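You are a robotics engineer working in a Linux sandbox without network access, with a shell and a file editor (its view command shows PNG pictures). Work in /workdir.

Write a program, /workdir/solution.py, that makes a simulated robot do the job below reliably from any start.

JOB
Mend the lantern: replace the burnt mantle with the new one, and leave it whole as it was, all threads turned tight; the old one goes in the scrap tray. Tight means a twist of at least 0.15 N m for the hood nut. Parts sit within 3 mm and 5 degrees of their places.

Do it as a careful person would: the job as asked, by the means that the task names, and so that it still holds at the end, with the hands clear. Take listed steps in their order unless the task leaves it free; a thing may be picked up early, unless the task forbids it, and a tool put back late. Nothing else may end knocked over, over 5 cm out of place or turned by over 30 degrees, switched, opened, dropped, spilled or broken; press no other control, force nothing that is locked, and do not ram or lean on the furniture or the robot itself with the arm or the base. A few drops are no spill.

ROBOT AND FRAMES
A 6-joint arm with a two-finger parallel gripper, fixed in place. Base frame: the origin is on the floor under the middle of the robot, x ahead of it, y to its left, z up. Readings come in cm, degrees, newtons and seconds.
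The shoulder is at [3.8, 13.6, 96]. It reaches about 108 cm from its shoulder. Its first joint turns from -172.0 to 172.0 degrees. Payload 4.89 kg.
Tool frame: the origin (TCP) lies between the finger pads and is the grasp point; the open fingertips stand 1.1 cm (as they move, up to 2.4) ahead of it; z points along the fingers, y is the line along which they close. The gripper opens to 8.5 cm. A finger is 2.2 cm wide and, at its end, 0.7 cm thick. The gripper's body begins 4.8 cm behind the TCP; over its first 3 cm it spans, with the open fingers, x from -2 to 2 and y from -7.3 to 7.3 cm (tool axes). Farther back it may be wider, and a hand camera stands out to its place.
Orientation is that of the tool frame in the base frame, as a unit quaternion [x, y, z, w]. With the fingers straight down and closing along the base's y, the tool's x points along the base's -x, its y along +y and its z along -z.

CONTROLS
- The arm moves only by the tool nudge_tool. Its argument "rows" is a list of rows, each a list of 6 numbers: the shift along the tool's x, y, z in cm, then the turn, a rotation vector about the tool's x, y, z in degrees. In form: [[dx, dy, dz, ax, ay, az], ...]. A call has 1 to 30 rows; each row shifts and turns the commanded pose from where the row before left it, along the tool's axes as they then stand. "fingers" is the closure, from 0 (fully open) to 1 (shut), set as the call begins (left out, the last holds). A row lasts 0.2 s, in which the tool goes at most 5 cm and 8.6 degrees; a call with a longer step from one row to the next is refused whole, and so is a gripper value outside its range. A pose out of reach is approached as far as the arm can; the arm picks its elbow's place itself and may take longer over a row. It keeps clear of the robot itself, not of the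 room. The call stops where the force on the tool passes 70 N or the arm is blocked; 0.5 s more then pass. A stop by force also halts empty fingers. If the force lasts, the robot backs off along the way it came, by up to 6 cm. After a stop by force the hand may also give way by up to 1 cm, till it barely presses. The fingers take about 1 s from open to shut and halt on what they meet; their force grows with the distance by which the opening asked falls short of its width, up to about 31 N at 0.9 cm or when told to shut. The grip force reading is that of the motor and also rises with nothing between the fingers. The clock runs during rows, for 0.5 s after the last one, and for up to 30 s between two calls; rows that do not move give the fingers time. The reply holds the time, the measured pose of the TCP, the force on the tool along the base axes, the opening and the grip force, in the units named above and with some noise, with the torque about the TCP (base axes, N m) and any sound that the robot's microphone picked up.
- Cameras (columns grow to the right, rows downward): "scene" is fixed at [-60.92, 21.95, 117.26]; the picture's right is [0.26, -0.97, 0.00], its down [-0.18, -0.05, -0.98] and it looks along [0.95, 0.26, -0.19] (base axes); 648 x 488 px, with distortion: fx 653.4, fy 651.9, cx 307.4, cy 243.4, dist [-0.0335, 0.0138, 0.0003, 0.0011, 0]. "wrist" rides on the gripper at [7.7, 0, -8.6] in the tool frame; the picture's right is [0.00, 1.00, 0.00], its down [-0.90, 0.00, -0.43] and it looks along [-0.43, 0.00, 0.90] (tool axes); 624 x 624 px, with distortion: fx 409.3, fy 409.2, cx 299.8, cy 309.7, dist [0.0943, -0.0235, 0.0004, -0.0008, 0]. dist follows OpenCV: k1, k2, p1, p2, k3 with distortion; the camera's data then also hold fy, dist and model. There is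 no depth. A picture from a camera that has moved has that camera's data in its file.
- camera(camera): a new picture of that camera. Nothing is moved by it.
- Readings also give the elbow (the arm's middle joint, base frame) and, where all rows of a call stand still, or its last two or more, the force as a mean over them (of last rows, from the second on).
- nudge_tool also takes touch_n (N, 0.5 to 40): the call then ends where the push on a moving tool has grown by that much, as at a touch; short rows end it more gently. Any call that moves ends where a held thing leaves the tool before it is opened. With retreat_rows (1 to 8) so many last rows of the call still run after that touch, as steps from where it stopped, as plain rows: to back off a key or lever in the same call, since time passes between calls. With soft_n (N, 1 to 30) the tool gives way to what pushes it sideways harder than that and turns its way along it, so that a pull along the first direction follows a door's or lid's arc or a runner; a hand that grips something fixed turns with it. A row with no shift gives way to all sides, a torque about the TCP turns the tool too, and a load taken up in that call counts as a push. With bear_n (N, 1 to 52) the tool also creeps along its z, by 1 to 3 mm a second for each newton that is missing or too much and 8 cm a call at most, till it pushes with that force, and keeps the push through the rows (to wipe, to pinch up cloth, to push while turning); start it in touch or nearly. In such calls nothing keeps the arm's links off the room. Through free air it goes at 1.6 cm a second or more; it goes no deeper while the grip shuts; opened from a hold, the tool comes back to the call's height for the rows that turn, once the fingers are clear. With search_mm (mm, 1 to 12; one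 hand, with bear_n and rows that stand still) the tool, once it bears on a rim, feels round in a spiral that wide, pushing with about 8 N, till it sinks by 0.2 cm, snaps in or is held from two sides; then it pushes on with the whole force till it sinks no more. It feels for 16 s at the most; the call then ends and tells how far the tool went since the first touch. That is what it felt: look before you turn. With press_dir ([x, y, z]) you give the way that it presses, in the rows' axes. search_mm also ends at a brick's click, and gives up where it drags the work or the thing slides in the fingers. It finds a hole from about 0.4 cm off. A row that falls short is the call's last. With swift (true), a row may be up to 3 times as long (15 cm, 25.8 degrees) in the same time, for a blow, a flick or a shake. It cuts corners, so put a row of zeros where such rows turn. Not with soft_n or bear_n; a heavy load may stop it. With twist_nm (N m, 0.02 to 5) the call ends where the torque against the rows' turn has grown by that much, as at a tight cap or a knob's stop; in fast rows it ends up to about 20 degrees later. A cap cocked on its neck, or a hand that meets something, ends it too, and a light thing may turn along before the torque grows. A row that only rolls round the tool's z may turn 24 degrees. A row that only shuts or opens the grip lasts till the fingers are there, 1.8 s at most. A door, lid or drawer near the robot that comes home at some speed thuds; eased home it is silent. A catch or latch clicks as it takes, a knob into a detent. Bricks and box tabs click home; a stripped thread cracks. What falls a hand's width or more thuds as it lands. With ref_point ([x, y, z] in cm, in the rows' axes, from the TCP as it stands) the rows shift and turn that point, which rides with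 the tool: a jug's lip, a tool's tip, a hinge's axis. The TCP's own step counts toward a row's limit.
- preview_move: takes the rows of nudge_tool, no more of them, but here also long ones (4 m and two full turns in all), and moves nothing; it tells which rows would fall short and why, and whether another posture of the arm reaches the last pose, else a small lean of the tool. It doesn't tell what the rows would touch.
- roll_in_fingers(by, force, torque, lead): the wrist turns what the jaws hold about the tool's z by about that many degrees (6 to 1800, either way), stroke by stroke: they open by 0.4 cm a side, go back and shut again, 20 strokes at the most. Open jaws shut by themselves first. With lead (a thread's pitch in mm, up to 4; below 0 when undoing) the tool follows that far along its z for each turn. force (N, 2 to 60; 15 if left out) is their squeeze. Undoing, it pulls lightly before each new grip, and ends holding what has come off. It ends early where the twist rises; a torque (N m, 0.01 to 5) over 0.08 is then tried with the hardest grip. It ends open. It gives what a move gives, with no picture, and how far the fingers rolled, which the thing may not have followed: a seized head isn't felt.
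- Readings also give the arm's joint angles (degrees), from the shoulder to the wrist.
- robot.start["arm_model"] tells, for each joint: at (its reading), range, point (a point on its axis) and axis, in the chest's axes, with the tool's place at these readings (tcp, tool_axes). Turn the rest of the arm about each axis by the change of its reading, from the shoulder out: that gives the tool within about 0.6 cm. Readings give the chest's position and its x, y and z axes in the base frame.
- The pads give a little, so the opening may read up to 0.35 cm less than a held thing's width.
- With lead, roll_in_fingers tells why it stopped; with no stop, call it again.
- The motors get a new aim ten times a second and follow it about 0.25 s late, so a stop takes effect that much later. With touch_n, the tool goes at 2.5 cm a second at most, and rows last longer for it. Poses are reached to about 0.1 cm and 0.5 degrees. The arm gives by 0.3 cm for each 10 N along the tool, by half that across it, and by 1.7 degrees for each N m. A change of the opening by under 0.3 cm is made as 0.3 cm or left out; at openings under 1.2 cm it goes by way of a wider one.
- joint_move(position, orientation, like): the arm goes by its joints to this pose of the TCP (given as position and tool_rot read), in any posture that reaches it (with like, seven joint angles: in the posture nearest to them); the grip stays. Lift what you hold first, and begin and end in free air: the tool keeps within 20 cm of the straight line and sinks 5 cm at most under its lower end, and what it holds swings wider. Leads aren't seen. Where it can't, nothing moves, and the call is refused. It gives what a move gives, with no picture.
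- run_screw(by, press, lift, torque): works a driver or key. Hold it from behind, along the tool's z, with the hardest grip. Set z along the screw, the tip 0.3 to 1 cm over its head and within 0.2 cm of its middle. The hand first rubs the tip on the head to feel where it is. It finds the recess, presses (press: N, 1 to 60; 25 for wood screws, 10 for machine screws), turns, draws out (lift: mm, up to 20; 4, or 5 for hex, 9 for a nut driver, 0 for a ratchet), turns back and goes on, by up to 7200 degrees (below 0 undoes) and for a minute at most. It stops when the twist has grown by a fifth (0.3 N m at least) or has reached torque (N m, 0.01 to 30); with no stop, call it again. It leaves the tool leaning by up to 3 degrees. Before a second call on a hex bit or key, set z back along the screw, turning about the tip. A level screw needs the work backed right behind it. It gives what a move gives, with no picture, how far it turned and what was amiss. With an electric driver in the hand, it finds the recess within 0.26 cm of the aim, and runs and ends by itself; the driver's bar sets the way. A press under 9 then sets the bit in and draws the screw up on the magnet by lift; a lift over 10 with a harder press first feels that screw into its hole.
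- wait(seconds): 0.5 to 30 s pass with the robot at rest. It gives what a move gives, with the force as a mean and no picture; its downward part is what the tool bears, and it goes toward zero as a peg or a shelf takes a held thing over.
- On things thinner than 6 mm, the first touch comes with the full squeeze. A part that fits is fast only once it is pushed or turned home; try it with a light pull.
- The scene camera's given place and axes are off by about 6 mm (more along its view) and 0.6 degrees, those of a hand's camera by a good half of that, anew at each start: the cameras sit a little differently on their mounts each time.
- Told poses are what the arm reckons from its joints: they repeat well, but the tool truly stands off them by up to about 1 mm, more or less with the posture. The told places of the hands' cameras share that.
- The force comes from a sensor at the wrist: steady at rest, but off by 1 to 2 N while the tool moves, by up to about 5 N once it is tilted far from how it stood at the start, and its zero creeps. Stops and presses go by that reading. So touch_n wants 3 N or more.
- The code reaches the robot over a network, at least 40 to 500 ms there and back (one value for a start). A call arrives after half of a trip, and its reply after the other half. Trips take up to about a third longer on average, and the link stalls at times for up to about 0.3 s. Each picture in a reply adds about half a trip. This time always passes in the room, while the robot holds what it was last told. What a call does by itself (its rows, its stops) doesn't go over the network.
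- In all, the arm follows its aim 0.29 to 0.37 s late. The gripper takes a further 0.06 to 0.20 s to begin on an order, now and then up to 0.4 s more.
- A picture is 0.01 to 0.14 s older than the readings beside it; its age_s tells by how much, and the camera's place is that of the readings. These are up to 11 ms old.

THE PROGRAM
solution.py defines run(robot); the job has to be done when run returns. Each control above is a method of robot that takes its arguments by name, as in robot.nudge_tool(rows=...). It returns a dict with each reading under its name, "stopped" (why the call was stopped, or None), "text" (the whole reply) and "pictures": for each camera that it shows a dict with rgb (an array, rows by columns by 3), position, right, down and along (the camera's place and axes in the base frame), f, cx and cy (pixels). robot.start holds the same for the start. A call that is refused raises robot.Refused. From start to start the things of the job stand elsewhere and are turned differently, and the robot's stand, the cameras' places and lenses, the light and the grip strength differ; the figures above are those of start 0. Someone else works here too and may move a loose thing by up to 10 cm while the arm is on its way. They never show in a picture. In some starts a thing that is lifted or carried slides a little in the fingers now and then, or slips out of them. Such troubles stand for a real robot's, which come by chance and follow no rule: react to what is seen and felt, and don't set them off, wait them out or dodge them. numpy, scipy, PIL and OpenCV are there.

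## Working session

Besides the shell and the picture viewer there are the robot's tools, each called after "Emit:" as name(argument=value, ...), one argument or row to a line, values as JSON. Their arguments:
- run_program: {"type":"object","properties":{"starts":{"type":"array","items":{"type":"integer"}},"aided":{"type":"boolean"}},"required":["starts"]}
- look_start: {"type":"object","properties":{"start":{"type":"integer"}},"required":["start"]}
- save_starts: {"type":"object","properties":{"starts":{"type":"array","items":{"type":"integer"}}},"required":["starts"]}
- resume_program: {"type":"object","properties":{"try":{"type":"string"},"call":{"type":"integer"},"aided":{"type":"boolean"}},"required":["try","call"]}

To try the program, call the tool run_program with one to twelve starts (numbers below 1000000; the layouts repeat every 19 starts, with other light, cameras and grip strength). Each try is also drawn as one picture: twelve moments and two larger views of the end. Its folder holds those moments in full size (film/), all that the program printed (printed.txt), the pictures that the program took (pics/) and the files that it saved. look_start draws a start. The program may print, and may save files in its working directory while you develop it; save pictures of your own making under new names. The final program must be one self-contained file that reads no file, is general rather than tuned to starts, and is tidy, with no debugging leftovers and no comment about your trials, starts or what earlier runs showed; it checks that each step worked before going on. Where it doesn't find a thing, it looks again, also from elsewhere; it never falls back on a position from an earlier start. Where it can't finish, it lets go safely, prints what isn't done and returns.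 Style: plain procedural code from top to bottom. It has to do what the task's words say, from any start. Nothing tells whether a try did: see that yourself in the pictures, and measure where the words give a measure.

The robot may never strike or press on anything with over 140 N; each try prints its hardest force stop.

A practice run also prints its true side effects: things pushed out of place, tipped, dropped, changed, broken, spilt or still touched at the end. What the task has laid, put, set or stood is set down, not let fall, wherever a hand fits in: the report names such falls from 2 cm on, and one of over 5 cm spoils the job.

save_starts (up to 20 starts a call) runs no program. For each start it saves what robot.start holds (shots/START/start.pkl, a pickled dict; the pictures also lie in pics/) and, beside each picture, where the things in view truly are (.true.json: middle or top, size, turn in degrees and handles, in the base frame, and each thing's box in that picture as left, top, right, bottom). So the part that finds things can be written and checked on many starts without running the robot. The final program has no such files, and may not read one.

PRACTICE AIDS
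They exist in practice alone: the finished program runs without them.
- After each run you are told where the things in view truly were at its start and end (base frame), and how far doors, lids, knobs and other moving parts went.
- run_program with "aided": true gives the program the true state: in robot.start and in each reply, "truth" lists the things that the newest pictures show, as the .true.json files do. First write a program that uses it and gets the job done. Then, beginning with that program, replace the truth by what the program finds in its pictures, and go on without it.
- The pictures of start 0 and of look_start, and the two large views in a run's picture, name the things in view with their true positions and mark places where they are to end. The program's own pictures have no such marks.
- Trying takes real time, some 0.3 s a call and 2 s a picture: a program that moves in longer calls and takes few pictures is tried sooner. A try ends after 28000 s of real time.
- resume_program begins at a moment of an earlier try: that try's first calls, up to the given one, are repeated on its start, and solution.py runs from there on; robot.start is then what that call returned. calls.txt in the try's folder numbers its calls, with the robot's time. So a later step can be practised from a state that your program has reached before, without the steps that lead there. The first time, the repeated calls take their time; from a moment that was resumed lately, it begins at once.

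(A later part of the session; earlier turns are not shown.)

Emit:
run_program(
  starts=[100,101,102,103,104,105,106,107,108,109],
  aided=true,
)

```text
start 100: the program ran to its end; ended at 1078 s after 517 calls; force stops 0; side effects: none; picture: runs/027_start100/film.png
truly, at the start (base frame, cm): new mantle middle [25.4, 70.6, 75.8], turned -54.0 degrees; glass globe middle [43.0, 78.5, 84.1], turned 0.0 degrees; heat cap middle [43.0, 78.5, 88.6], turned 0.0 degrees; lantern hood middle [43.0, 78.5, 90.3], turned 0.0 degrees; hood nut middle [43.0, 78.5, 92.8], turned 0.0 degrees; burnt mantle middle [43.0, 78.5, 83.6], turned 0.0 degrees; scrap top [65.0, 73.5, 73.9], turned 0.0 degrees
truly, at the end (base frame, cm): new mantle middle [42.9, 78.6, 83.6], turned -48.0 degrees; glass globe middle [42.9, 78.6, 84.1], turned 4.0 degrees; heat cap middle [42.9, 78.6, 88.6], turned -5.0 degrees; lantern hood middle [42.9, 78.6, 90.3], turned -1.0 degrees; hood nut middle [42.9, 78.6, 92.8], turned 1.0 degrees; burnt mantle middle [64.7, 73.1, 76.2], turned 0.0 degrees; scrap top [65.0, 73.5, 73.9], turned 0.0 degrees; lantern base middle [42.9, 78.6, 83.3], turned -1.0 degrees; mending board middle [43.0, 78.5, 72.7], turned 0.0 degrees; scrap tray middle [65.0, 73.5, 75.0], turned 0.0 degrees
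181 s: starting over with the hood nut: it slipped out of the fingers.
288 s: starting over with the hood nut: it isn't where it was.
452 s: the hood nut is on the board.
491 s: the hood is on the board.
533 s: the heat cap is on the board.
574 s: the globe is on the board.
627 s: the burnt mantle is in the tray.
708 s: the new mantle is on the rod.
767 s: the globe is on the rod.
789 s: starting over with the heat cap: it slipped out of the fingers.
869 s: the heat cap is on the rod.
910 s: the hood is on the rod.
The nut is tight with 0.32 N m, -0.00 cm from its first height.
1076 s: the hood nut is on the rod.
The lantern is mended.

start 101: the program ran to its end; ended at 795 s after 417 calls; force stops 0; side effects: none; picture: runs/027_start101/film.png
truly, at the start (base frame, cm): new mantle middle [35.1, 52.2, 75.8], turned 96.0 degrees; glass globe middle [43.0, 63.5, 84.1], turned 0.0 degrees; heat cap middle [43.0, 63.5, 88.6], turned 0.0 degrees; lantern hood middle [43.0, 63.5, 90.3], turned 0.0 degrees; hood nut middle [43.0, 63.5, 92.8], turned 0.0 degrees; burnt mantle middle [43.0, 63.5, 83.6], turned 0.0 degrees
truly, at the end (base frame, cm): new mantle middle [43.0, 63.6, 83.6], turned 96.0 degrees; glass globe middle [42.9, 63.6, 84.1], turned 2.0 degrees; heat cap middle [42.9, 63.6, 88.6], turned -9.0 degrees; lantern hood middle [42.9, 63.6, 90.3], turned 0.0 degrees; hood nut middle [43.0, 63.6, 92.8], turned 162.0 degrees; burnt mantle middle [64.7, 58.2, 76.2], turned -8.0 degrees; scrap top [65.0, 58.5, 73.9], turned 0.0 degrees; lantern base middle [43.0, 63.6, 83.3], turned 0.0 degrees; mending board middle [43.0, 63.5, 72.7], turned 0.0 degrees; scrap tray middle [65.0, 58.5, 75.0], turned 0.0 degrees
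191 s: the hood nut is on the board.
224 s: the hood is on the board.
258 s: the heat cap is on the board.
299 s: the globe is on the board.
347 s: the burnt mantle is in the tray.
398 s: the new mantle is on the rod.
448 s: the globe is on the rod.
487 s: the heat cap is on the rod.
523 s: the hood is on the rod.
541 s: starting over with the hood nut: it slipped out of the fingers.
The nut is tight with 0.28 N m, -0.02 cm from its first height.
793 s: the hood nut is on the rod.
The lantern is mended.

start 102: the program ran to its end; ended at 773 s after 368 calls; force stops 0; side effects: none; picture: runs/027_start102/film.png
truly, at the start (base frame, cm): new mantle middle [22.6, 68.6, 75.8], turned 68.0 degrees; glass globe middle [48.0, 68.5, 84.1], turned 0.0 degrees; heat cap middle [48.0, 68.5, 88.6], turned 0.0 degrees; lantern hood middle [48.0, 68.5, 90.3], turned 0.0 degrees; hood nut middle [48.0, 68.5, 92.8], turned 0.0 degrees; burnt mantle middle [48.0, 68.5, 83.6], turned 0.0 degrees; scrap top [70.0, 63.5, 73.9], turned 0.0 degrees
truly, at the end (base frame, cm): new mantle middle [48.1, 68.4, 83.6], turned 69.0 degrees; glass globe middle [48.1, 68.4, 84.1], turned 50.0 degrees; heat cap middle [48.1, 68.3, 88.6], turned 50.0 degrees; lantern hood middle [48.1, 68.4, 90.3], turned 49.0 degrees; hood nut middle [48.2, 68.4, 92.8], turned -171.0 degrees; burnt mantle middle [69.9, 63.1, 76.2], turned 60.0 degrees; scrap top [70.0, 63.5, 73.9], turned 0.0 degrees; lantern base middle [48.2, 68.4, 83.3], turned 79.0 degrees; mending board middle [48.0, 68.5, 72.7], turned 0.0 degrees; scrap tray middle [70.0, 63.5, 75.0], turned 0.0 degrees
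182 s: starting over with the hood nut: it slipped out of the fingers.
254 s: the hood nut is on the board.
290 s: the hood is on the board.
327 s: the heat cap is on the board.
369 s: the globe is on the board.
421 s: the burnt mantle is in the tray.
478 s: the new mantle is on the rod.
532 s: the globe is on the rod.
572 s: the heat cap is on the rod.
613 s: the hood is on the rod.
The nut is tight with 0.29 N m, -0.00 cm from its first height.
771 s: the hood nut is on the rod.
The lantern is mended.

start 103: the program ran to its end; ended at 931 s after 564 calls; force stops 0; side effects: none; picture: runs/027_start103/film.png
truly, at the start (base frame, cm): new mantle middle [31.1, 61.8, 75.8], turned 133.0 degrees; glass globe middle [43.0, 58.5, 84.1], turned 0.0 degrees; lantern hood middle [43.0, 58.5, 90.3], turned 0.0 degrees; hood nut middle [43.0, 58.5, 92.8], turned 0.0 degrees; burnt mantle middle [43.0, 58.5, 83.6], turned 0.0 degrees; scrap top [65.0, 53.5, 73.9], turned 0.0 degrees
truly, at the end (base frame, cm): new mantle middle [42.8, 58.5, 83.6], turned 130.0 degrees; glass globe middle [42.8, 58.4, 84.1], turned 0.0 degrees; lantern hood middle [42.8, 58.4, 90.3], turned 15.0 degrees; hood nut middle [42.8, 58.4, 92.8], turned 102.0 degrees; burnt mantle middle [65.1, 53.2, 76.2], turned -1.0 degrees; scrap top [65.0, 53.5, 73.9], turned 0.0 degrees; lantern base middle [42.8, 58.4, 83.3], turned -1.0 degrees; mending board middle [43.0, 58.5, 72.7], turned 0.0 degrees; scrap tray middle [65.0, 53.5, 75.0], turned 0.0 degrees
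180 s: the hood nut is on the board.
210 s: the hood is on the board.
243 s: the heat cap is on the board.
282 s: the globe is on the board.
329 s: the burnt mantle is in the tray.
402 s: starting over with the new mantle: it doesn't go onto the rod.
488 s: starting over with the new mantle: it doesn't go onto the rod.
592 s: starting over with the new mantle: it doesn't go onto the rod.
673 s: the new mantle is on the rod.
719 s: the globe is on the rod.
762 s: the heat cap is on the rod.
795 s: the hood is on the rod.
The nut is tight with 0.28 N m, +0.01 cm from its first height.
930 s: the hood nut is on the rod.
The lantern is mended.

start 104: the program ran to its end; ended at 724 s after 386 calls; force stops 0; side effects: none; picture: runs/027_start104/film.png
truly, at the start (base frame, cm): new mantle middle [9.5, 67.7, 75.8], turned 92.0 degrees; glass globe middle [38.0, 73.5, 84.1], turned 0.0 degrees; heat cap middle [38.0, 73.5, 88.6], turned 0.0 degrees; lantern hood middle [38.0, 73.5, 90.3], turned 0.0 degrees; hood nut middle [38.0, 73.5, 92.8], turned 0.0 degrees; burnt mantle middle [38.0, 73.5, 83.6], turned 0.0 degrees; scrap top [60.0, 68.5, 73.9], turned 0.0 degrees
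truly, at the end (base frame, cm): new mantle middle [38.0, 73.5, 83.6], turned 92.0 degrees; glass globe middle [38.0, 73.5, 84.1], turned 0.0 degrees; heat cap middle [37.9, 73.5, 88.6], turned -3.0 degrees; lantern hood middle [38.0, 73.5, 90.3], turned 0.0 degrees; hood nut middle [38.0, 73.5, 92.8], turned 110.0 degrees; burnt mantle middle [59.9, 68.2, 76.2], turned 0.0 degrees; scrap top [60.0, 68.5, 73.9], turned 0.0 degrees; lantern base middle [38.0, 73.5, 83.3], turned 0.0 degrees; mending board middle [38.0, 73.5, 72.7], turned 0.0 degrees; scrap tray middle [60.0, 68.5, 75.0], turned 0.0 degrees
184 s: the hood nut is on the board.
219 s: the hood is on the board.
251 s: the heat cap is on the board.
288 s: the globe is on the board.
338 s: the burnt mantle is in the tray.
350 s: starting over with the new mantle: the fingers didn't shut on it.
444 s: the new mantle is on the rod.
492 s: the globe is on the rod.
533 s: the heat cap is on the rod.
573 s: the hood is on the rod.
The nut is tight with 0.29 N m, -0.01 cm from its first height.
723 s: the hood nut is on the rod.
The lantern is mended.

start 105: the program ran to its end; ended at 700 s after 346 calls; force stops 0; side effects: none; picture: runs/027_start105/film.png
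truly, at the start (base frame, cm): new mantle middle [19.2, 83.1, 75.8], turned -40.0 degrees; glass globe middle [33.0, 78.5, 84.1], turned 0.0 degrees; heat cap middle [33.0, 78.5, 88.6], turned 0.0 degrees; lantern hood middle [33.0, 78.5, 90.3], turned 0.0 degrees; hood nut middle [33.0, 78.5, 92.8], turned 0.0 degrees; burnt mantle middle [33.0, 78.5, 83.6], turned 0.0 degrees; scrap top [55.0, 73.5, 73.9], turned 0.0 degrees
truly, at the end (base frame, cm): new mantle middle [33.0, 78.2, 83.6], turned -43.0 degrees; glass globe middle [32.9, 78.3, 84.1], turned -4.0 degrees; heat cap middle [33.0, 78.2, 88.6], turned -2.0 degrees; lantern hood middle [33.0, 78.2, 90.3], turned -5.0 degrees; hood nut middle [33.0, 78.3, 92.8], turned 109.0 degrees; burnt mantle middle [55.3, 73.2, 76.2], turned 0.0 degrees; scrap top [55.0, 73.5, 73.9], turned 0.0 degrees; lantern base middle [33.0, 78.3, 83.3], turned -4.0 degrees; mending board middle [33.0, 78.5, 72.7], turned 0.0 degrees; scrap tray middle [55.0, 73.5, 75.0], turned 0.0 degrees
194 s: the hood nut is on the board.
229 s: the hood is on the board.
265 s: the heat cap is on the board.
305 s: the globe is on the board.
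354 s: the burnt mantle is in the tray.
413 s: the new mantle is on the rod.
464 s: the globe is on the rod.
505 s: the heat cap is on the rod.
548 s: the hood is on the rod.
The nut is tight with 0.28 N m, -0.01 cm from its first height.
699 s: the hood nut is on the rod.
The lantern is mended.

start 106: the program ran to its end; ended at 662 s after 371 calls; force stops 0; side effects: none; picture: runs/027_start106/film.png
truly, at the start (base frame, cm): new mantle middle [17.7, 53.9, 75.8], turned -120.0 degrees; glass globe middle [43.0, 58.5, 84.1], turned 0.0 degrees; heat cap middle [43.0, 58.5, 88.6], turned 0.0 degrees; lantern hood middle [43.0, 58.5, 90.3], turned 0.0 degrees; hood nut middle [43.0, 58.5, 92.8], turned 0.0 degrees; burnt mantle middle [43.0, 58.5, 83.6], turned 0.0 degrees; scrap top [65.0, 53.5, 73.9], turned 0.0 degrees
truly, at the end (base frame, cm): new mantle middle [43.1, 58.6, 83.6], turned -124.0 degrees; glass globe middle [43.0, 58.6, 84.1], turned -2.0 degrees; heat cap middle [43.0, 58.5, 88.6], turned 33.0 degrees; lantern hood middle [43.1, 58.6, 90.3], turned -1.0 degrees; hood nut middle [43.1, 58.6, 92.8], turned 98.0 degrees; burnt mantle middle [64.8, 53.2, 76.2], turned 0.0 degrees; scrap top [65.0, 53.5, 73.9], turned 0.0 degrees; lantern base middle [43.1, 58.6, 83.3], turned -1.0 degrees; mending board middle [43.0, 58.5, 72.7], turned 0.0 degrees; scrap tray middle [65.0, 53.5, 75.0], turned 0.0 degrees
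176 s: the hood nut is on the board.
207 s: the hood is on the board.
239 s: the heat cap is on the board.
276 s: the globe is on the board.
323 s: the burnt mantle is in the tray.
372 s: the new mantle is on the rod.
418 s: the globe is on the rod.
428 s: starting over with the heat cap: it isn't where it was.
500 s: the heat cap is on the rod.
532 s: the hood is on the rod.
The nut is tight with 0.29 N m, -0.00 cm from its first height.
660 s: the hood nut is on the rod.
The lantern is mended.

start 107: the program ran to its end; ended at 674 s after 360 calls; force stops 0; side effects: none; picture: runs/027_start107/film.png
truly, at the start (base frame, cm): new mantle middle [8.2, 58.4, 75.8], turned -115.0 degrees; glass globe middle [33.0, 68.5, 84.1], turned 0.0 degrees; lantern hood middle [33.0, 68.5, 90.3], turned 0.0 degrees; hood nut middle [33.0, 68.5, 92.8], turned 0.0 degrees; burnt mantle middle [33.0, 68.5, 83.6], turned 0.0 degrees; scrap top [55.0, 63.5, 73.9], turned 0.0 degrees
truly, at the end (base frame, cm): new mantle middle [32.9, 68.6, 83.6], turned -114.0 degrees; glass globe middle [33.0, 68.5, 84.1], turned 0.0 degrees; lantern hood middle [33.0, 68.6, 90.3], turned -1.0 degrees; hood nut middle [33.0, 68.5, 92.8], turned -115.0 degrees; burnt mantle middle [55.1, 63.1, 76.2], turned 0.0 degrees; scrap top [55.0, 63.5, 73.9], turned 0.0 degrees; lantern base middle [33.0, 68.5, 83.3], turned 0.0 degrees; mending board middle [33.0, 68.5, 72.7], turned 0.0 degrees; scrap tray middle [55.0, 63.5, 75.0], turned 0.0 degrees
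174 s: the hood nut is on the board.
212 s: the hood is on the board.
247 s: the heat cap is on the board.
285 s: the globe is on the board.
330 s: the burnt mantle is in the tray.
404 s: the new mantle is on the rod.
450 s: the globe is on the rod.
488 s: the heat cap is on the rod.
528 s: the hood is on the rod.
The nut is tight with 0.29 N m, -0.02 cm from its first height.
672 s: the hood nut is on the rod.
The lantern is mended.

start 108: the program ran to its end; ended at 683 s after 353 calls; force stops 0; side effects: none; picture: runs/027_start108/film.png
truly, at the start (base frame, cm): new mantle middle [12.0, 74.8, 75.8], turned 130.0 degrees; glass globe middle [28.0, 68.5, 84.1], turned 0.0 degrees; lantern hood middle [28.0, 68.5, 90.3], turned 0.0 degrees; hood nut middle [28.0, 68.5, 92.8], turned 0.0 degrees; burnt mantle middle [28.0, 68.5, 83.6], turned 0.0 degrees; scrap top [50.0, 63.5, 73.9], turned 0.0 degrees
truly, at the end (base frame, cm): new mantle middle [28.1, 68.5, 83.6], turned 130.0 degrees; glass globe middle [28.0, 68.5, 84.1], turned 0.0 degrees; lantern hood middle [28.0, 68.5, 90.3], turned 13.0 degrees; hood nut middle [28.0, 68.5, 92.8], turned 113.0 degrees; burnt mantle middle [50.1, 63.3, 76.2], turned -1.0 degrees; scrap top [50.0, 63.5, 73.9], turned 0.0 degrees; lantern base middle [28.0, 68.5, 83.3], turned 0.0 degrees; mending board middle [28.0, 68.5, 72.7], turned 0.0 degrees; scrap tray middle [50.0, 63.5, 75.0], turned 0.0 degrees
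180 s: the hood nut is on the board.
215 s: the hood is on the board.
251 s: the heat cap is on the board.
292 s: the globe is on the board.
339 s: the burnt mantle is in the tray.
396 s: the new mantle is on the rod.
442 s: the globe is on the rod.
480 s: the heat cap is on the rod.
518 s: the hood is on the rod.
The nut is tight with 0.31 N m, +0.02 cm from its first height.
681 s: the hood nut is on the rod.
The lantern is mended.

start 109: the program ran to its end; ended at 622 s after 339 calls; force stops 0; side effects: none; picture: runs/027_start109/film.png
truly, at the start (base frame, cm): new mantle middle [11.2, 59.5, 75.8], turned -78.0 degrees; glass globe middle [33.0, 58.5, 84.1], turned 0.0 degrees; lantern hood middle [33.0, 58.5, 90.3], turned 0.0 degrees; hood nut middle [33.0, 58.5, 92.8], turned 0.0 degrees; burnt mantle middle [33.0, 58.5, 83.6], turned 0.0 degrees; scrap top [55.0, 53.5, 73.9], turned 0.0 degrees
truly, at the end (base frame, cm): new mantle middle [33.1, 58.5, 83.6], turned -80.0 degrees; glass globe middle [33.2, 58.5, 84.1], turned -2.0 degrees; lantern hood middle [33.1, 58.5, 90.3], turned -2.0 degrees; hood nut middle [33.1, 58.5, 92.8], turned -118.0 degrees; burnt mantle middle [55.4, 53.3, 76.2], turned -1.0 degrees; scrap top [55.0, 53.5, 73.9], turned 0.0 degrees; lantern base middle [33.1, 58.5, 83.3], turned -2.0 degrees; mending board middle [33.0, 58.5, 72.7], turned 0.0 degrees; scrap tray middle [55.0, 53.5, 75.0], turned 0.0 degrees
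166 s: the hood nut is on the board.
195 s: the hood is on the board.
229 s: the heat cap is on the board.
265 s: the globe is on the board.
313 s: the burnt mantle is in the tray.
366 s: the new mantle is on the rod.
414 s: the globe is on the rod.
454 s: the heat cap is on the rod.
485 s: the hood is on the rod.
The nut is tight with 0.28 N m, -0.01 cm from its first height.
621 s: the hood nut is on the rod.
The lantern is mended.
```

```bash
cd /workdir; ls; wc -l main.py tail.py; sed -n 1,420p main.py
```

```text
aided1.py
drop.py
dv.py
dv2.py
ed.py
fix.pkl
fix2.pkl
fn.sh
globes.pkl
lib0.py
main.py
main_ridge.py
mk.sh
mkres.py
mont.py
ov.py
pics
plain.py
prof.py
runs
shots
solution.py
start0
t1.py
t10.py
t11.py
t12.py
t13.py
t14.py
t15.py
t16.py
t17.py
t18.py
t19.py
t2.py
t20.py
t21.py
t22.py
t23.py
t24.py
t25.py
t26.py
t3.py
t4.py
t5.py
t6.py
t7.py
t7g.py
t8.py
t9.py
tail.py
vis.py
 1375 main.py
   51 tail.py
 1426 total
"""Replaces the burnt mantle of the gas lantern and puts the lantern together again.

The parts are found by fitting their turned shapes to the lines in the pictures. Lengths are in cm, angles in degrees.
"""
import cv2
import numpy as np
from scipy.optimize import least_squares
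from scipy.spatial.transform import Rotation as Rot

UP = np.array([0.0, 0.0, 1.0])
LEVEL = np.eye(2, 3)
STILL = [0.0] * 6

# Profiles of the turned parts: radius, height over the foot, and 1 where the edge is sharp.
SHAPES = {
    "base": [(0, 0, 0), (6.2, 0.03, 0), (6.28, 0.23, 0), (6.36, 2.68, 0), (6.22, 3.25, 0), (5.65, 3.85, 0),
             (4.6, 4.4, 0), (1.2, 4.8, 0), (1.2, 6.0, 0), (3.52, 6.02, 0), (3.61, 7.31, 1), (3.15, 7.31, 1),
             (2.92, 6.61, 0), (0.86, 6.6, 0), (0.87, 7.79, 0), (0.37, 7.8, 0), (0.39, 18.26, 0), (0.3, 18.4, 0),
             (0.3, 19.36, 0), (0.21, 19.51, 0), (0, 19.5, 0)],
    "mantle": [(0, 0.1, 0), (0.42, 0.1, 1), (1.05, 0, 1), (1.05, 0.5, 1), (1.38, 0.98, 0), (1.52, 1.78, 0),
               (1.52, 2.92, 0), (1.38, 3.72, 0), (1.05, 4.2, 1), (1.05, 4.7, 1), (0.42, 4.56, 1), (0, 4.55, 0)],
    "globe": [(0, 0, 0), (2.66, 0, 1), (2.9, 0, 1), (2.9, 8.0, 1), (2.66, 8.0, 1), (0, 8.0, 0)],
    "cap": [(0, 0.1, 0), (0.55, 0, 1), (2.35, 0, 1), (2.5, 0.15, 0), (2.5, 0.6, 0), (2.95, 0.58, 1), (3.0, 0.91, 1),
            (1.38, 0.9, 0), (1.38, 2.3, 1), (0.44, 2.3, 1), (0, 2.29, 0)],
    "hood": [(0, 0.05, 0), (4.97, 0.05, 1), (4.98, 0.28, 0), (2.05, 1.81, 0), (2.06, 3.38, 1), (0.44, 3.4, 1),
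             (0, 3.39, 0)],
    "nut": [(0, 0, 0), (0.35, 0, 1), (0.81, 0, 1), (0.8, 0.3, 0), (1.16, 0.28, 1), (1.19, 1.3, 0), (0.97, 1.6, 0),
            (0, 1.59, 0)],
}
SHAPES["burnt"] = SHAPES["mantle"]
HEIGHT = {name: max(z for _, z, _ in shape) for name, shape in SHAPES.items()}
RADIUS = {name: max(r for r, _, _ in shape) for name, shape in SHAPES.items()}
TITLE = {"base": "the lantern", "burnt": "the burnt mantle", "mantle": "the new mantle", "globe": "the globe",
         "cap": "the heat cap", "hood": "the hood", "nut": "the hood nut"}
# Height of each part's foot over the lantern's foot when it is in its place.
SEAT = {"burnt": 7.8, "mantle": 7.8, "globe": 6.6, "cap": 14.0, "hood": 15.1, "nut": 18.5}
OUTSIDE = {name: SEAT[name] for name in ("hood", "nut")}
# The tilts at which a part can come to rest.
RESTS = {"base": (0,), "burnt": (0, 90), "mantle": (0, 90), "globe": (0, 90), "cap": (0, 90, 131, 180),
         "hood": (0,), "nut": (0, 90, 180)}
# For a standing part: the height of the grip and the least height of the fingertips over its foot, the width there,
# whether it bears the hardest grip, and the leans of the hand with which it can go on and off the rod.
GRIP = {
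    "nut": {"at": 0.8, "floor": 0.24, "width": 2.25, "hard": True, "leans": (0,)},
    "hood": {"at": 2.6, "floor": 2.1, "width": 4.0, "hard": True, "leans": (0, 15, 30)},
    "cap": {"at": 1.6, "floor": 1.24, "width": 2.7, "hard": True, "leans": (0, 15, 30)},
    "globe": {"at": 7.7, "floor": 0.2, "width": 5.8, "hard": False, "leans": (0, 15, 30)},
    "mantle": {"at": 2.35, "floor": 0.2, "width": 2.9, "hard": False, "leans": (33,)},
}
GRIP["burnt"] = GRIP["mantle"]
EITHER_WAY_UP = ("burnt", "mantle", "globe")
# Shares of an outline on lines that confirm a part where it is expected, and that count as a find in a search.
SEEN, FOUND = 0.5, 0.62
# Tilts up to which a part counts as standing, and from which on it counts as lying rather than leaning.
UPRIGHT, TOPPLED = 4, 45
NUT_TOP = SEAT["nut"] + HEIGHT["nut"]
BOARD_THICKNESS = 1.5
TRAY_FLOOR, TRAY_RIM = 0.4, 3.0
PITCH, THREAD = 0.1, 0.6
NUT_OPEN = 3.6
SPARE = 1.5
PAD = 1.15
ANY_LEAN = (0, 15, -15, 30, -30)
FEELERS = [(0, 0), (0, 0), (0.15, 0), (-0.15, 0), (0, 0.15), (0, -0.15), (0.3, 0), (-0.3, 0)]
RETRY_SWINGS = (0, 0, 30, -30, 0, 60, -60, 0, 30, -30, 90, -90)
TIGHT = 0.28
ROLL_LIMIT = 168
CELL = 0.04

SOLIDS = {}
S = {}


class Mishap(Exception):
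    """A step didn't work; it is worth looking again and starting it over."""


class Unfinished(Exception):
    """The job can't be finished."""


# ---------------------------------------------------------------- geometry

def unit(v):
    return np.asarray(v, float) / np.linalg.norm(v)


def heading(yaw):
    return np.array([np.cos(np.radians(yaw)), np.sin(np.radians(yaw)), 0.0])


def yaw_of(v):
    return np.degrees(np.arctan2(v[1], v[0]))


def turn(rotvec):
    return cv2.Rodrigues(np.radians(np.asarray(rotvec, float)))[0]


def down(yaw, lean=0.0):
    """Tool axes with the fingers down and leaning towards the yaw; the camera is on the opposite side."""
    return turn([0, 0, yaw]) @ turn([0, -lean, 0]) @ np.diag([-1.0, 1.0, -1.0])


def tip_ahead(width):
    """How far the fingertips stand ahead of the TCP at this opening."""
    return 1.1 + 5.3 * (np.sqrt(1 - (0.656 - (8.5 - width) / 11.43) ** 2) - 0.755)


def part(name, foot, axis=UP):
    return {"name": name, "foot": np.array(foot, float), "axis": np.array(axis, float)}


def stack(foot, heights):
    """The lantern's base at this foot, and parts on its rod at these heights."""
    return [part("base", foot)] + [part(name, foot + height * UP) for name, height in heights.items()]


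def middle(thing):
    return thing["foot"] + thing["axis"] * HEIGHT[thing["name"]] / 2


def tilt_of(thing):
    return np.degrees(np.arccos(np.clip(thing["axis"][2], -1, 1)))


def extent(thing, way):
    """How far a part stands out from its middle along a direction."""
    along = thing["axis"] @ way
    across = np.sqrt(max(1 - along ** 2, 0))
    return max((z - HEIGHT[thing["name"]] / 2) * along + r * across for r, z, _ in SHAPES[thing["name"]])


def shifted(thing, change):
    """A part shifted by the first three numbers and turned about its middle by the last three."""
    axis = turn(change[3:]) @ thing["axis"]
    return part(thing["name"], middle(thing) + change[:3] - axis * HEIGHT[thing["name"]] / 2, axis)


def beyond(area, points):
    """How far points lie outside a level rectangle; negative inside it."""
    return (np.abs((points[..., :2] - area["centre"]) @ area["axes"]) - area["half"]).max(-1)


def ground(points):
    """Height of the table, board or tray under the points."""
    z = S["lantern"][2] - BOARD_THICKNESS * (beyond(S["board"], points) > 0)
    return z if S["tray"] is None else z + TRAY_FLOOR * (beyond(S["tray"], points) < -1)


def grounded(name, place, axis):
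    """A part with its middle over a place and its lowest point on what is there."""
    thing = part(name, [0, 0, 0], axis)
    return part(name, [place[0], place[1], ground(place) + extent(thing, -UP)] - middle(thing), axis)


def resting(name, place, axis=UP):
    """A part over a place, tipped from this axis to the nearest way in which it can rest there."""
    axis = -axis if name in EITHER_WAY_UP and axis[2] < 0 else axis
    tilt = min(RESTS[name], key=lambda rest: abs(rest - tilt_of(part(name, [0, 0, 0], axis))))
    return grounded(name, place, turn(tilt * heading(yaw_of(axis) + 90)) @ UP)


def level_grid(centre, radius, step):
    g = np.arange(-radius, radius + step / 2, step)
    return centre + np.stack(np.meshgrid(g, g, [0.0]), -1)[:, :, 0]


# ---------------------------------------------------------------- pictures

def project(pic, points):
    d = (points - pic["eye"]) @ pic["axes"]
    depth = np.maximum(d[..., 2], 0.1)
    x, y = np.clip(d[..., 0] / depth, -1.3, 1.3), np.clip(d[..., 1] / depth, -1.3, 1.3)
    k1, k2, p1, p2, k3 = pic["dist"]
    r2 = x * x + y * y
    g = 1 + r2 * (k1 + r2 * (k2 + r2 * k3))
    return np.stack([pic["cx"] + pic["f"] * (x * g + 2 * p1 * x * y + p2 * (r2 + 2 * x * x)),
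                     pic["cy"] + pic["fy"] * (y * g + p1 * (r2 + 2 * y * y) + 2 * p2 * x * y)], -1)


def rays(pic, pixels):
    lens = np.array([[pic["f"], 0, pic["cx"]], [0, pic["fy"], pic["cy"]], [0, 0, 1]])
    xy = cv2.undistortPoints(np.asarray(pixels, float).reshape(-1, 1, 2), lens, pic["dist"])[:, 0]
    d = np.column_stack([xy, np.ones(len(xy))]) @ pic["axes"].T
    return d / np.linalg.norm(d, axis=1, keepdims=True)


def sample(image, pixels):
    flat = pixels.reshape(-1, 2).astype(np.float32)
    n = len(flat)
    flat = np.pad(flat, ((0, 512 - n % 512), (0, 0))).reshape(-1, 512, 2)
    out = cv2.remap(image, flat, None, cv2.INTER_LINEAR, borderMode=cv2.BORDER_CONSTANT)
    return out.reshape((-1,) + image.shape[2:])[:n].reshape(pixels.shape[:-1] + image.shape[2:])


def mounted(pic, fix):
    """The picture with its camera shifted and turned by the correction of its mount."""
    return dict(pic, eye=pic["told_eye"] + pic["told_axes"] @ fix[:3], axes=pic["told_axes"] @ turn(fix[3:]))


def prepare(raw, hand=None):
    """Makes maps of the colour ratios and of the edges from a picture."""
    u, _, v = np.linalg.svd(np.column_stack([raw["right"], raw["down"], raw["along"]]))
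    pic = {"f": raw["f"], "fy": raw.get("fy", raw["f"]), "cx": raw["cx"], "cy": raw["cy"], "hand": hand,
           "dist": np.array(raw.get("dist", np.zeros(5)), float), "size": np.array(raw["rgb"].shape[1::-1]),
           "told_eye": np.array(raw["position"], float), "told_axes": u @ v}
    rgb = raw["rgb"].astype(np.float32)
    soft = cv2.GaussianBlur(rgb, (0, 0), 0.9)
    logs = np.log(soft + 8)
    pic["colour"] = np.dstack([logs[..., 0] - logs[..., 1], logs[..., 2] - logs[..., 1], logs.mean(2)])
    level = cv2.GaussianBlur(rgb, (0, 0), 4) + 15
    mix = np.array([[0.15, 0.15, 0.15], [1, -1, 0], [0, -1, 1]], np.float32).T
    gx = (cv2.Sobel(soft, cv2.CV_32F, 1, 0, scale=0.125) / level) @ mix
    gy = (cv2.Sobel(soft, cv2.CV_32F, 0, 1, scale=0.125) / level) @ mix
    edge = np.dstack([(gx * gx).sum(2), 2 * (gx * gy).sum(2), (gy * gy).sum(2)]) / 0.03 ** 2
    grain = cv2.medianBlur(np.minimum(100 * np.sqrt(edge[..., 0] + edge[..., 2]), 55).astype(np.uint8), 41) / 100
    pic["edge"] = (edge - grain[..., None] ** 2 * [1, 0, 1]).astype(np.float32)
    return mounted(pic, np.zeros(6))


def strength(pic, name, pixels, normals):
    """Strength of an edge across the normals; about 1 for a clear one. The edges of glass are fainter."""
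    t, nx, ny = sample(pic["edge"], pixels), normals[..., 0], normals[..., 1]
    edge = np.sqrt(np.maximum(t[..., 0] * nx * nx + t[..., 1] * nx * ny + t[..., 2] * ny * ny, 0))
    return edge * (1.5 if name == "globe" else 1.0)


def inside(thing, points):
    name = thing["name"]
    if name not in SOLIDS:
        corners = np.round(np.array(SHAPES[name])[:, :2] / CELL).astype(np.int32) + [0, 3]
        solid = np.zeros((corners[:, 1].max() + 4, corners[:, 0].max() + 4), np.uint8)
        SOLIDS[name] = cv2.erode(cv2.fillPoly(solid, [corners], 1), np.ones((3, 3), np.uint8)) > 0
    solid = SOLIDS[name]
    d = points - thing["foot"]
    z = d @ thing["axis"]
    r = np.sqrt(np.maximum((d * d).sum(-1) - z * z, 0))
    return solid[np.clip(z / CELL + 3.5, 0, solid.shape[0] - 1).astype(int),
                 np.clip(r / CELL + 0.5, 0, solid.shape[1] - 1).astype(int)]


def in_view(pic, points):
    """Which points are in the picture and not behind the gripper."""
    pixels = project(pic, points)
    seen = ((pixels >= 4) & (pixels < pic["size"] - 4)).all(-1)
    if pic["hand"] is None:
        return seen
    p, R, width = pic["hand"]
    eye, d = (pic["eye"] - p) @ R, (points - pic["eye"]) @ R
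    d = np.where(np.abs(d) < 1e-6, 1e-6, d)
    tip, h = tip_ahead(width), width / 2
    boxes = [((-2.1, -9, -20), (2.1, 9, -4.6))]
    for x, y0, y1, z in ((1.25, h - 0.08, h + 0.95, tip + 0.15), (1.0, h + 0.5, h + 1.5, tip - 1.0),
                         (1.5, h - 0.2, h + 2.0, tip - 3.4), (1.5, h, h + 4.2, tip - 4.2),
                         (2.15, min(h - 0.3, 1.3), 9, tip - 5.3)):
        boxes += [((-x, y0, -20), (x, y1, z)), ((-x, -y1, -20), (x, -y0, z))]
    for low, high in boxes:
        a, b = (np.array(low) - eye) / d, (np.array(high) - eye) / d
        enter, leave = np.minimum(a, b).max(-1), np.maximum(a, b).min(-1)
        seen &= ~((enter < leave) & (enter < 1) & (leave > 0))
    return seen


def in_sight(pic, points, things):
    """Which points are in view and not behind any of the things, glass apart."""
    seen = in_view(pic, points)
    to_eye = pic["eye"] - points[seen]
    steps = np.r_[np.arange(0.12, 4, 0.14), np.arange(4, 24, 0.25)]
    way = points[seen, None] + (to_eye / np.linalg.norm(to_eye, axis=1, keepdims=True))[:, None] * steps[:, None]
    free = np.ones(len(way), bool)
    for thing in things:
        if thing["name"] != "globe":
            free &= ~inside(thing, way).any(1)
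    seen[seen] = free
    return seen


def outline(pic, thing, others, gap=4.0):
    """A part's visible outline points, from its foot and a gap in pixels apart, and their normals in the picture."""
    shape = np.array(SHAPES[thing["name"]], float)
    across = unit(np.cross([0.0, 1.0, 0.0] if abs(thing["axis"][1]) < 0.9 else [1.0, 0.0, 0.0], thing["axis"]))
    axes = np.array([across, np.cross(thing["axis"], across), thing["axis"]])
    eye = axes @ (pic["eye"] - thing["foot"])
    rho, bearing = max(np.hypot(eye[0], eye[1]), 1e-6), np.arctan2(eye[1], eye[0])
    nr, nz = np.diff(shape[:, 1]), -np.diff(shape[:, 0])
    points, tangents = [], []
    for i in range(1, len(shape) - 1):
        r, z, sharp = shape[i]
        spacing = gap * np.hypot(rho, eye[2] - z) / pic["f"]
        a = np.linspace(0, 2 * np.pi, int(max(2 * np.pi * r / spacing, 8)), endpoint=False)
        below, above = (nr[j] * (rho * np.cos(a - bearing) - r) + nz[j] * (eye[2] - z) > 0 for j in (i - 1, i))
        a = a[(below != above) | (below & (sharp > 0))]
        points.append(np.column_stack([r * np.cos(a), r * np.sin(a), z + 0 * a]))
        tangents.append(np.column_stack([-np.sin(a), np.cos(a), 0 * a]))
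        limb = (r - nz[i] * (eye[2] - z) / nr[i]) / rho if abs(nr[i]) > 0.2 else 2
        if abs(limb) < 1:
            for a in (bearing + np.arccos(limb), bearing - np.arccos(limb)):
                ends = np.array([[q[0] * np.cos(a), q[0] * np.sin(a), q[1]] for q in shape[i:i + 2]])
                n = int(np.linalg.norm(np.diff(project(pic, thing["foot"] + ends @ axes), axis=0)) / gap + 0.5)
                points.append(ends[0] + np.outer((np.arange(n) + 0.5) / max(n, 1), ends[1] - ends[0]))
                tangents.append(np.tile(unit(ends[1] - ends[0]), (n, 1)))
    arms, tangents = np.vstack(points) @ axes, np.vstack(tangents) @ axes
    seen = in_sight(pic, thing["foot"] + arms, [thing, *others])
    arms, tangents = arms[seen], tangents[seen]
    along = project(pic, thing["foot"] + arms + 0.02 * tangents) - project(pic, thing["foot"] + arms)
    return arms, along[:, ::-1] * [1, -1] / (np.linalg.norm(along, axis=1, keepdims=True) + 1e-9)


def match(pic, thing, others, reach):
    """Finds for each outline point the best line within reach (pixels): where it is, its weight and how far off."""
    arms, normals = outline(pic, thing, others)
    pixels = project(pic, thing["foot"] + arms)
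    s = np.arange(-reach - 0.5, reach + 0.6, 0.5)
    line = pixels[:, None] + normals[:, None] * s[:, None]
    side = 1.5 * normals[:, None, ::-1] * [1, -1]
    g = sum(strength(pic, thing["name"], line + k * side, normals[:, None]) for k in (-1, 0, 1)) / 3
    peak = (g[:, 1:-1] >= g[:, :-2]) & (g[:, 1:-1] > g[:, 2:])
    k = np.argmax(peak * np.sqrt(g[:, 1:-1]) * np.exp(-(s[1:-1] / reach) ** 2), 1)
    i = np.arange(len(k))
    a, b, c = g[i, k], g[i, k + 1], g[i, k + 2]
    off = s[k + 1] + 0.25 * np.clip((c - a) / np.maximum(2 * b - a - c, 1e-6), -1, 1)
    return arms, normals, pixels + normals * off[:, None], peak[i, k] * np.clip(b / 0.8, 0, 1), off


def views(pic, things, others=()):
    return [(pic, thing, [o for o in [*things, *others] if o is not thing]) for thing in things]


def share_on_lines(scene):
    found = [match(*view, 3) for view in scene]
    good = np.concatenate([(weight > 0.4) & (np.abs(off) < 1.5) for _, _, _, weight, off in found])
    return good.sum() / max(len(good), 20)


def fit(scene, sigma, reaches=(6, 4, 2.5, 2)):
    """Fits the numbers that scene() turns into views to the pictures' lines; they are expected within sigma of zero.

    Returns the numbers and the share of the outlines that then lies on lines."""
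    x = np.zeros(len(sigma))
    for reach in reaches:
        before = scene(x)
        found = [match(*view, reach) for view in before]

        def misses(v):
            out = [v / sigma]
            for (pic, thing, _), (_, was, _), (arms, normals, goal, weight, _) in zip(scene(v), before, found):
                points = thing["foot"] + arms + np.cross(np.cross(was["axis"], thing["axis"]), arms)
                e = ((project(pic, points) - goal) * normals).sum(1) / (0.3 * reach)
                out.append(weight * np.sign(e) * np.sqrt(np.log1p(e * e)))
            return np.concatenate(out)

        x = least_squares(misses, x, x_scale=sigma, max_nfev=6).x
    return x, share_on_lines(scene(x))


def refit(pic, things, ways, others=(), reaches=(6, 4, 2.5, 2)):
    """Moves things together along the ways (shifts and turns of a likely size) till they fit the picture."""
    ways = np.array(ways, float)
    x, score = fit(lambda v: views(pic, [shifted(t, v @ ways) for t in things], others), np.ones(len(ways)), reaches)
    return [shifted(t, x @ ways) for t in things], score


def slide_to_lines(pic, thing, others, radius, plane=LEVEL):
    """The part shifted in a plane, within the radius, to where most of its outline lies on lines, and a score."""
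    arms, normals = outline(pic, thing, others, gap=6.0)
    step = 1.7 * np.linalg.norm(pic["eye"] - middle(thing)) / pic["f"]
    shifts = level_grid(np.zeros(3), radius, max(step, radius / 25))[..., :2].reshape(-1, 2) @ plane
    pixels = project(pic, thing["foot"] + shifts[:, None] + arms)
    scores = np.tanh(strength(pic, thing["name"], pixels, normals) / 1.5).sum(1) / max(len(arms), 15)
    return part(thing["name"], thing["foot"] + shifts[np.argmax(scores)], thing["axis"]), scores.max()


def coloured_like(pic, name, points):
    """From 0 to 1, how far the colour at the points is that of a part, the tray or the board."""
    red, blue, light = np.moveaxis(sample(pic["colour"], project(pic, points)) - S["wood"], -1, 0)
    grey = (blue > 0.23) & (np.abs(red + 0.17) < 0.16)
    like = {"board": (red > -0.06) & (red < 0.15) & (blue > -0.25) & (blue < 0.085), "tray": red > 0.4,
            "base": red < -0.33, "hood": red < -0.33,
            "nut": ((blue < -0.27) & (red < 0.35)) | ((light > 0.35) & (red < -0.1) & (blue < 0.2)),
            "globe": (blue > 0.06) & (red < -0.02 - 0.5 * blue) & (red > -0.33),
            "cap": grey, "mantle": grey & (light > -0.05), "burnt": grey & (light < 0.05)}[name]
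    return (like * in_view(pic, points)).astype(np.float32)


# ---------------------------------------------------------------- finding things in pictures

def spot_lantern(pic):
    """The foot of the whole lantern, from its green tank and hood, anywhere within the arm's reach; or None."""
    red, blue, _ = np.moveaxis(pic["colour"], -1, 0)
    green = (np.clip((-red - 0.08) / 0.15, 0, 1) * (blue < 0)).astype(np.float32)
    pixels = np.argwhere(green[::3, ::3] > 0.5)[:, ::-1] * 3
    if len(pixels) < 20:
        return None
    aims = rays(pic, pixels[::len(pixels) // 600 + 1])
    front = -aims * [1, 1, 0] / np.linalg.norm(aims[:, :2], axis=1, keepdims=True)
    probes = np.array([(r * np.cos(a), r * np.sin(a), z, weight) for a in np.radians(np.arange(-90, 91, 22.5))
                       for r, z, weight in ((5.8, 2, 1), (4.4, 15.4, 1), (7.2, 0.5, -1))]
                      + [(0, y, z, -1.5) for y, z in ((-5.9, 15.3), (5.9, 15.3), (-7.2, 2.5), (7.2, 2.5), (0, 19.3))])
    arms = probes[:, :1] * front[:, None] + probes[:, 1:2] * np.cross(UP, front)[:, None] + probes[:, 2:3] * UP
    feet = pic["eye"] + aims * np.geomspace(20, 300, 70)[:, None, None] - 16.5 * UP
    scores = sample(green, project(pic, feet[:, :, None] + arms)) @ probes[:, 3]
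    scores[np.linalg.norm(feet - S["shoulder"], axis=2) > 110] = -np.inf
    best, best_score = None, FOUND
    for _ in range(10):
        foot = feet[np.unravel_index(np.argmax(scores), scores.shape)]
        far = np.linalg.norm(foot - pic["eye"])
        scores[np.linalg.norm(feet - foot, axis=2) < 0.04 * far] = -np.inf
        reaches = [reach for reach in (16, 10, 6, 4) if reach < 1.5 * pic["f"] / far] + [2.5, 2]
        things, score = refit(pic, stack(foot, OUTSIDE), 0.05 * far * np.eye(3, 6), reaches=reaches)
        if score > best_score:
            best, best_score = things[0]["foot"], score
        if score > 0.8:
            break
    return best


def spot_area(pics, name, height):
    """The level rectangle round the largest patch with the colour of the board or the tray; or None."""
    cells = level_grid(S["lantern"] + height * UP, 60, 0.5)
```

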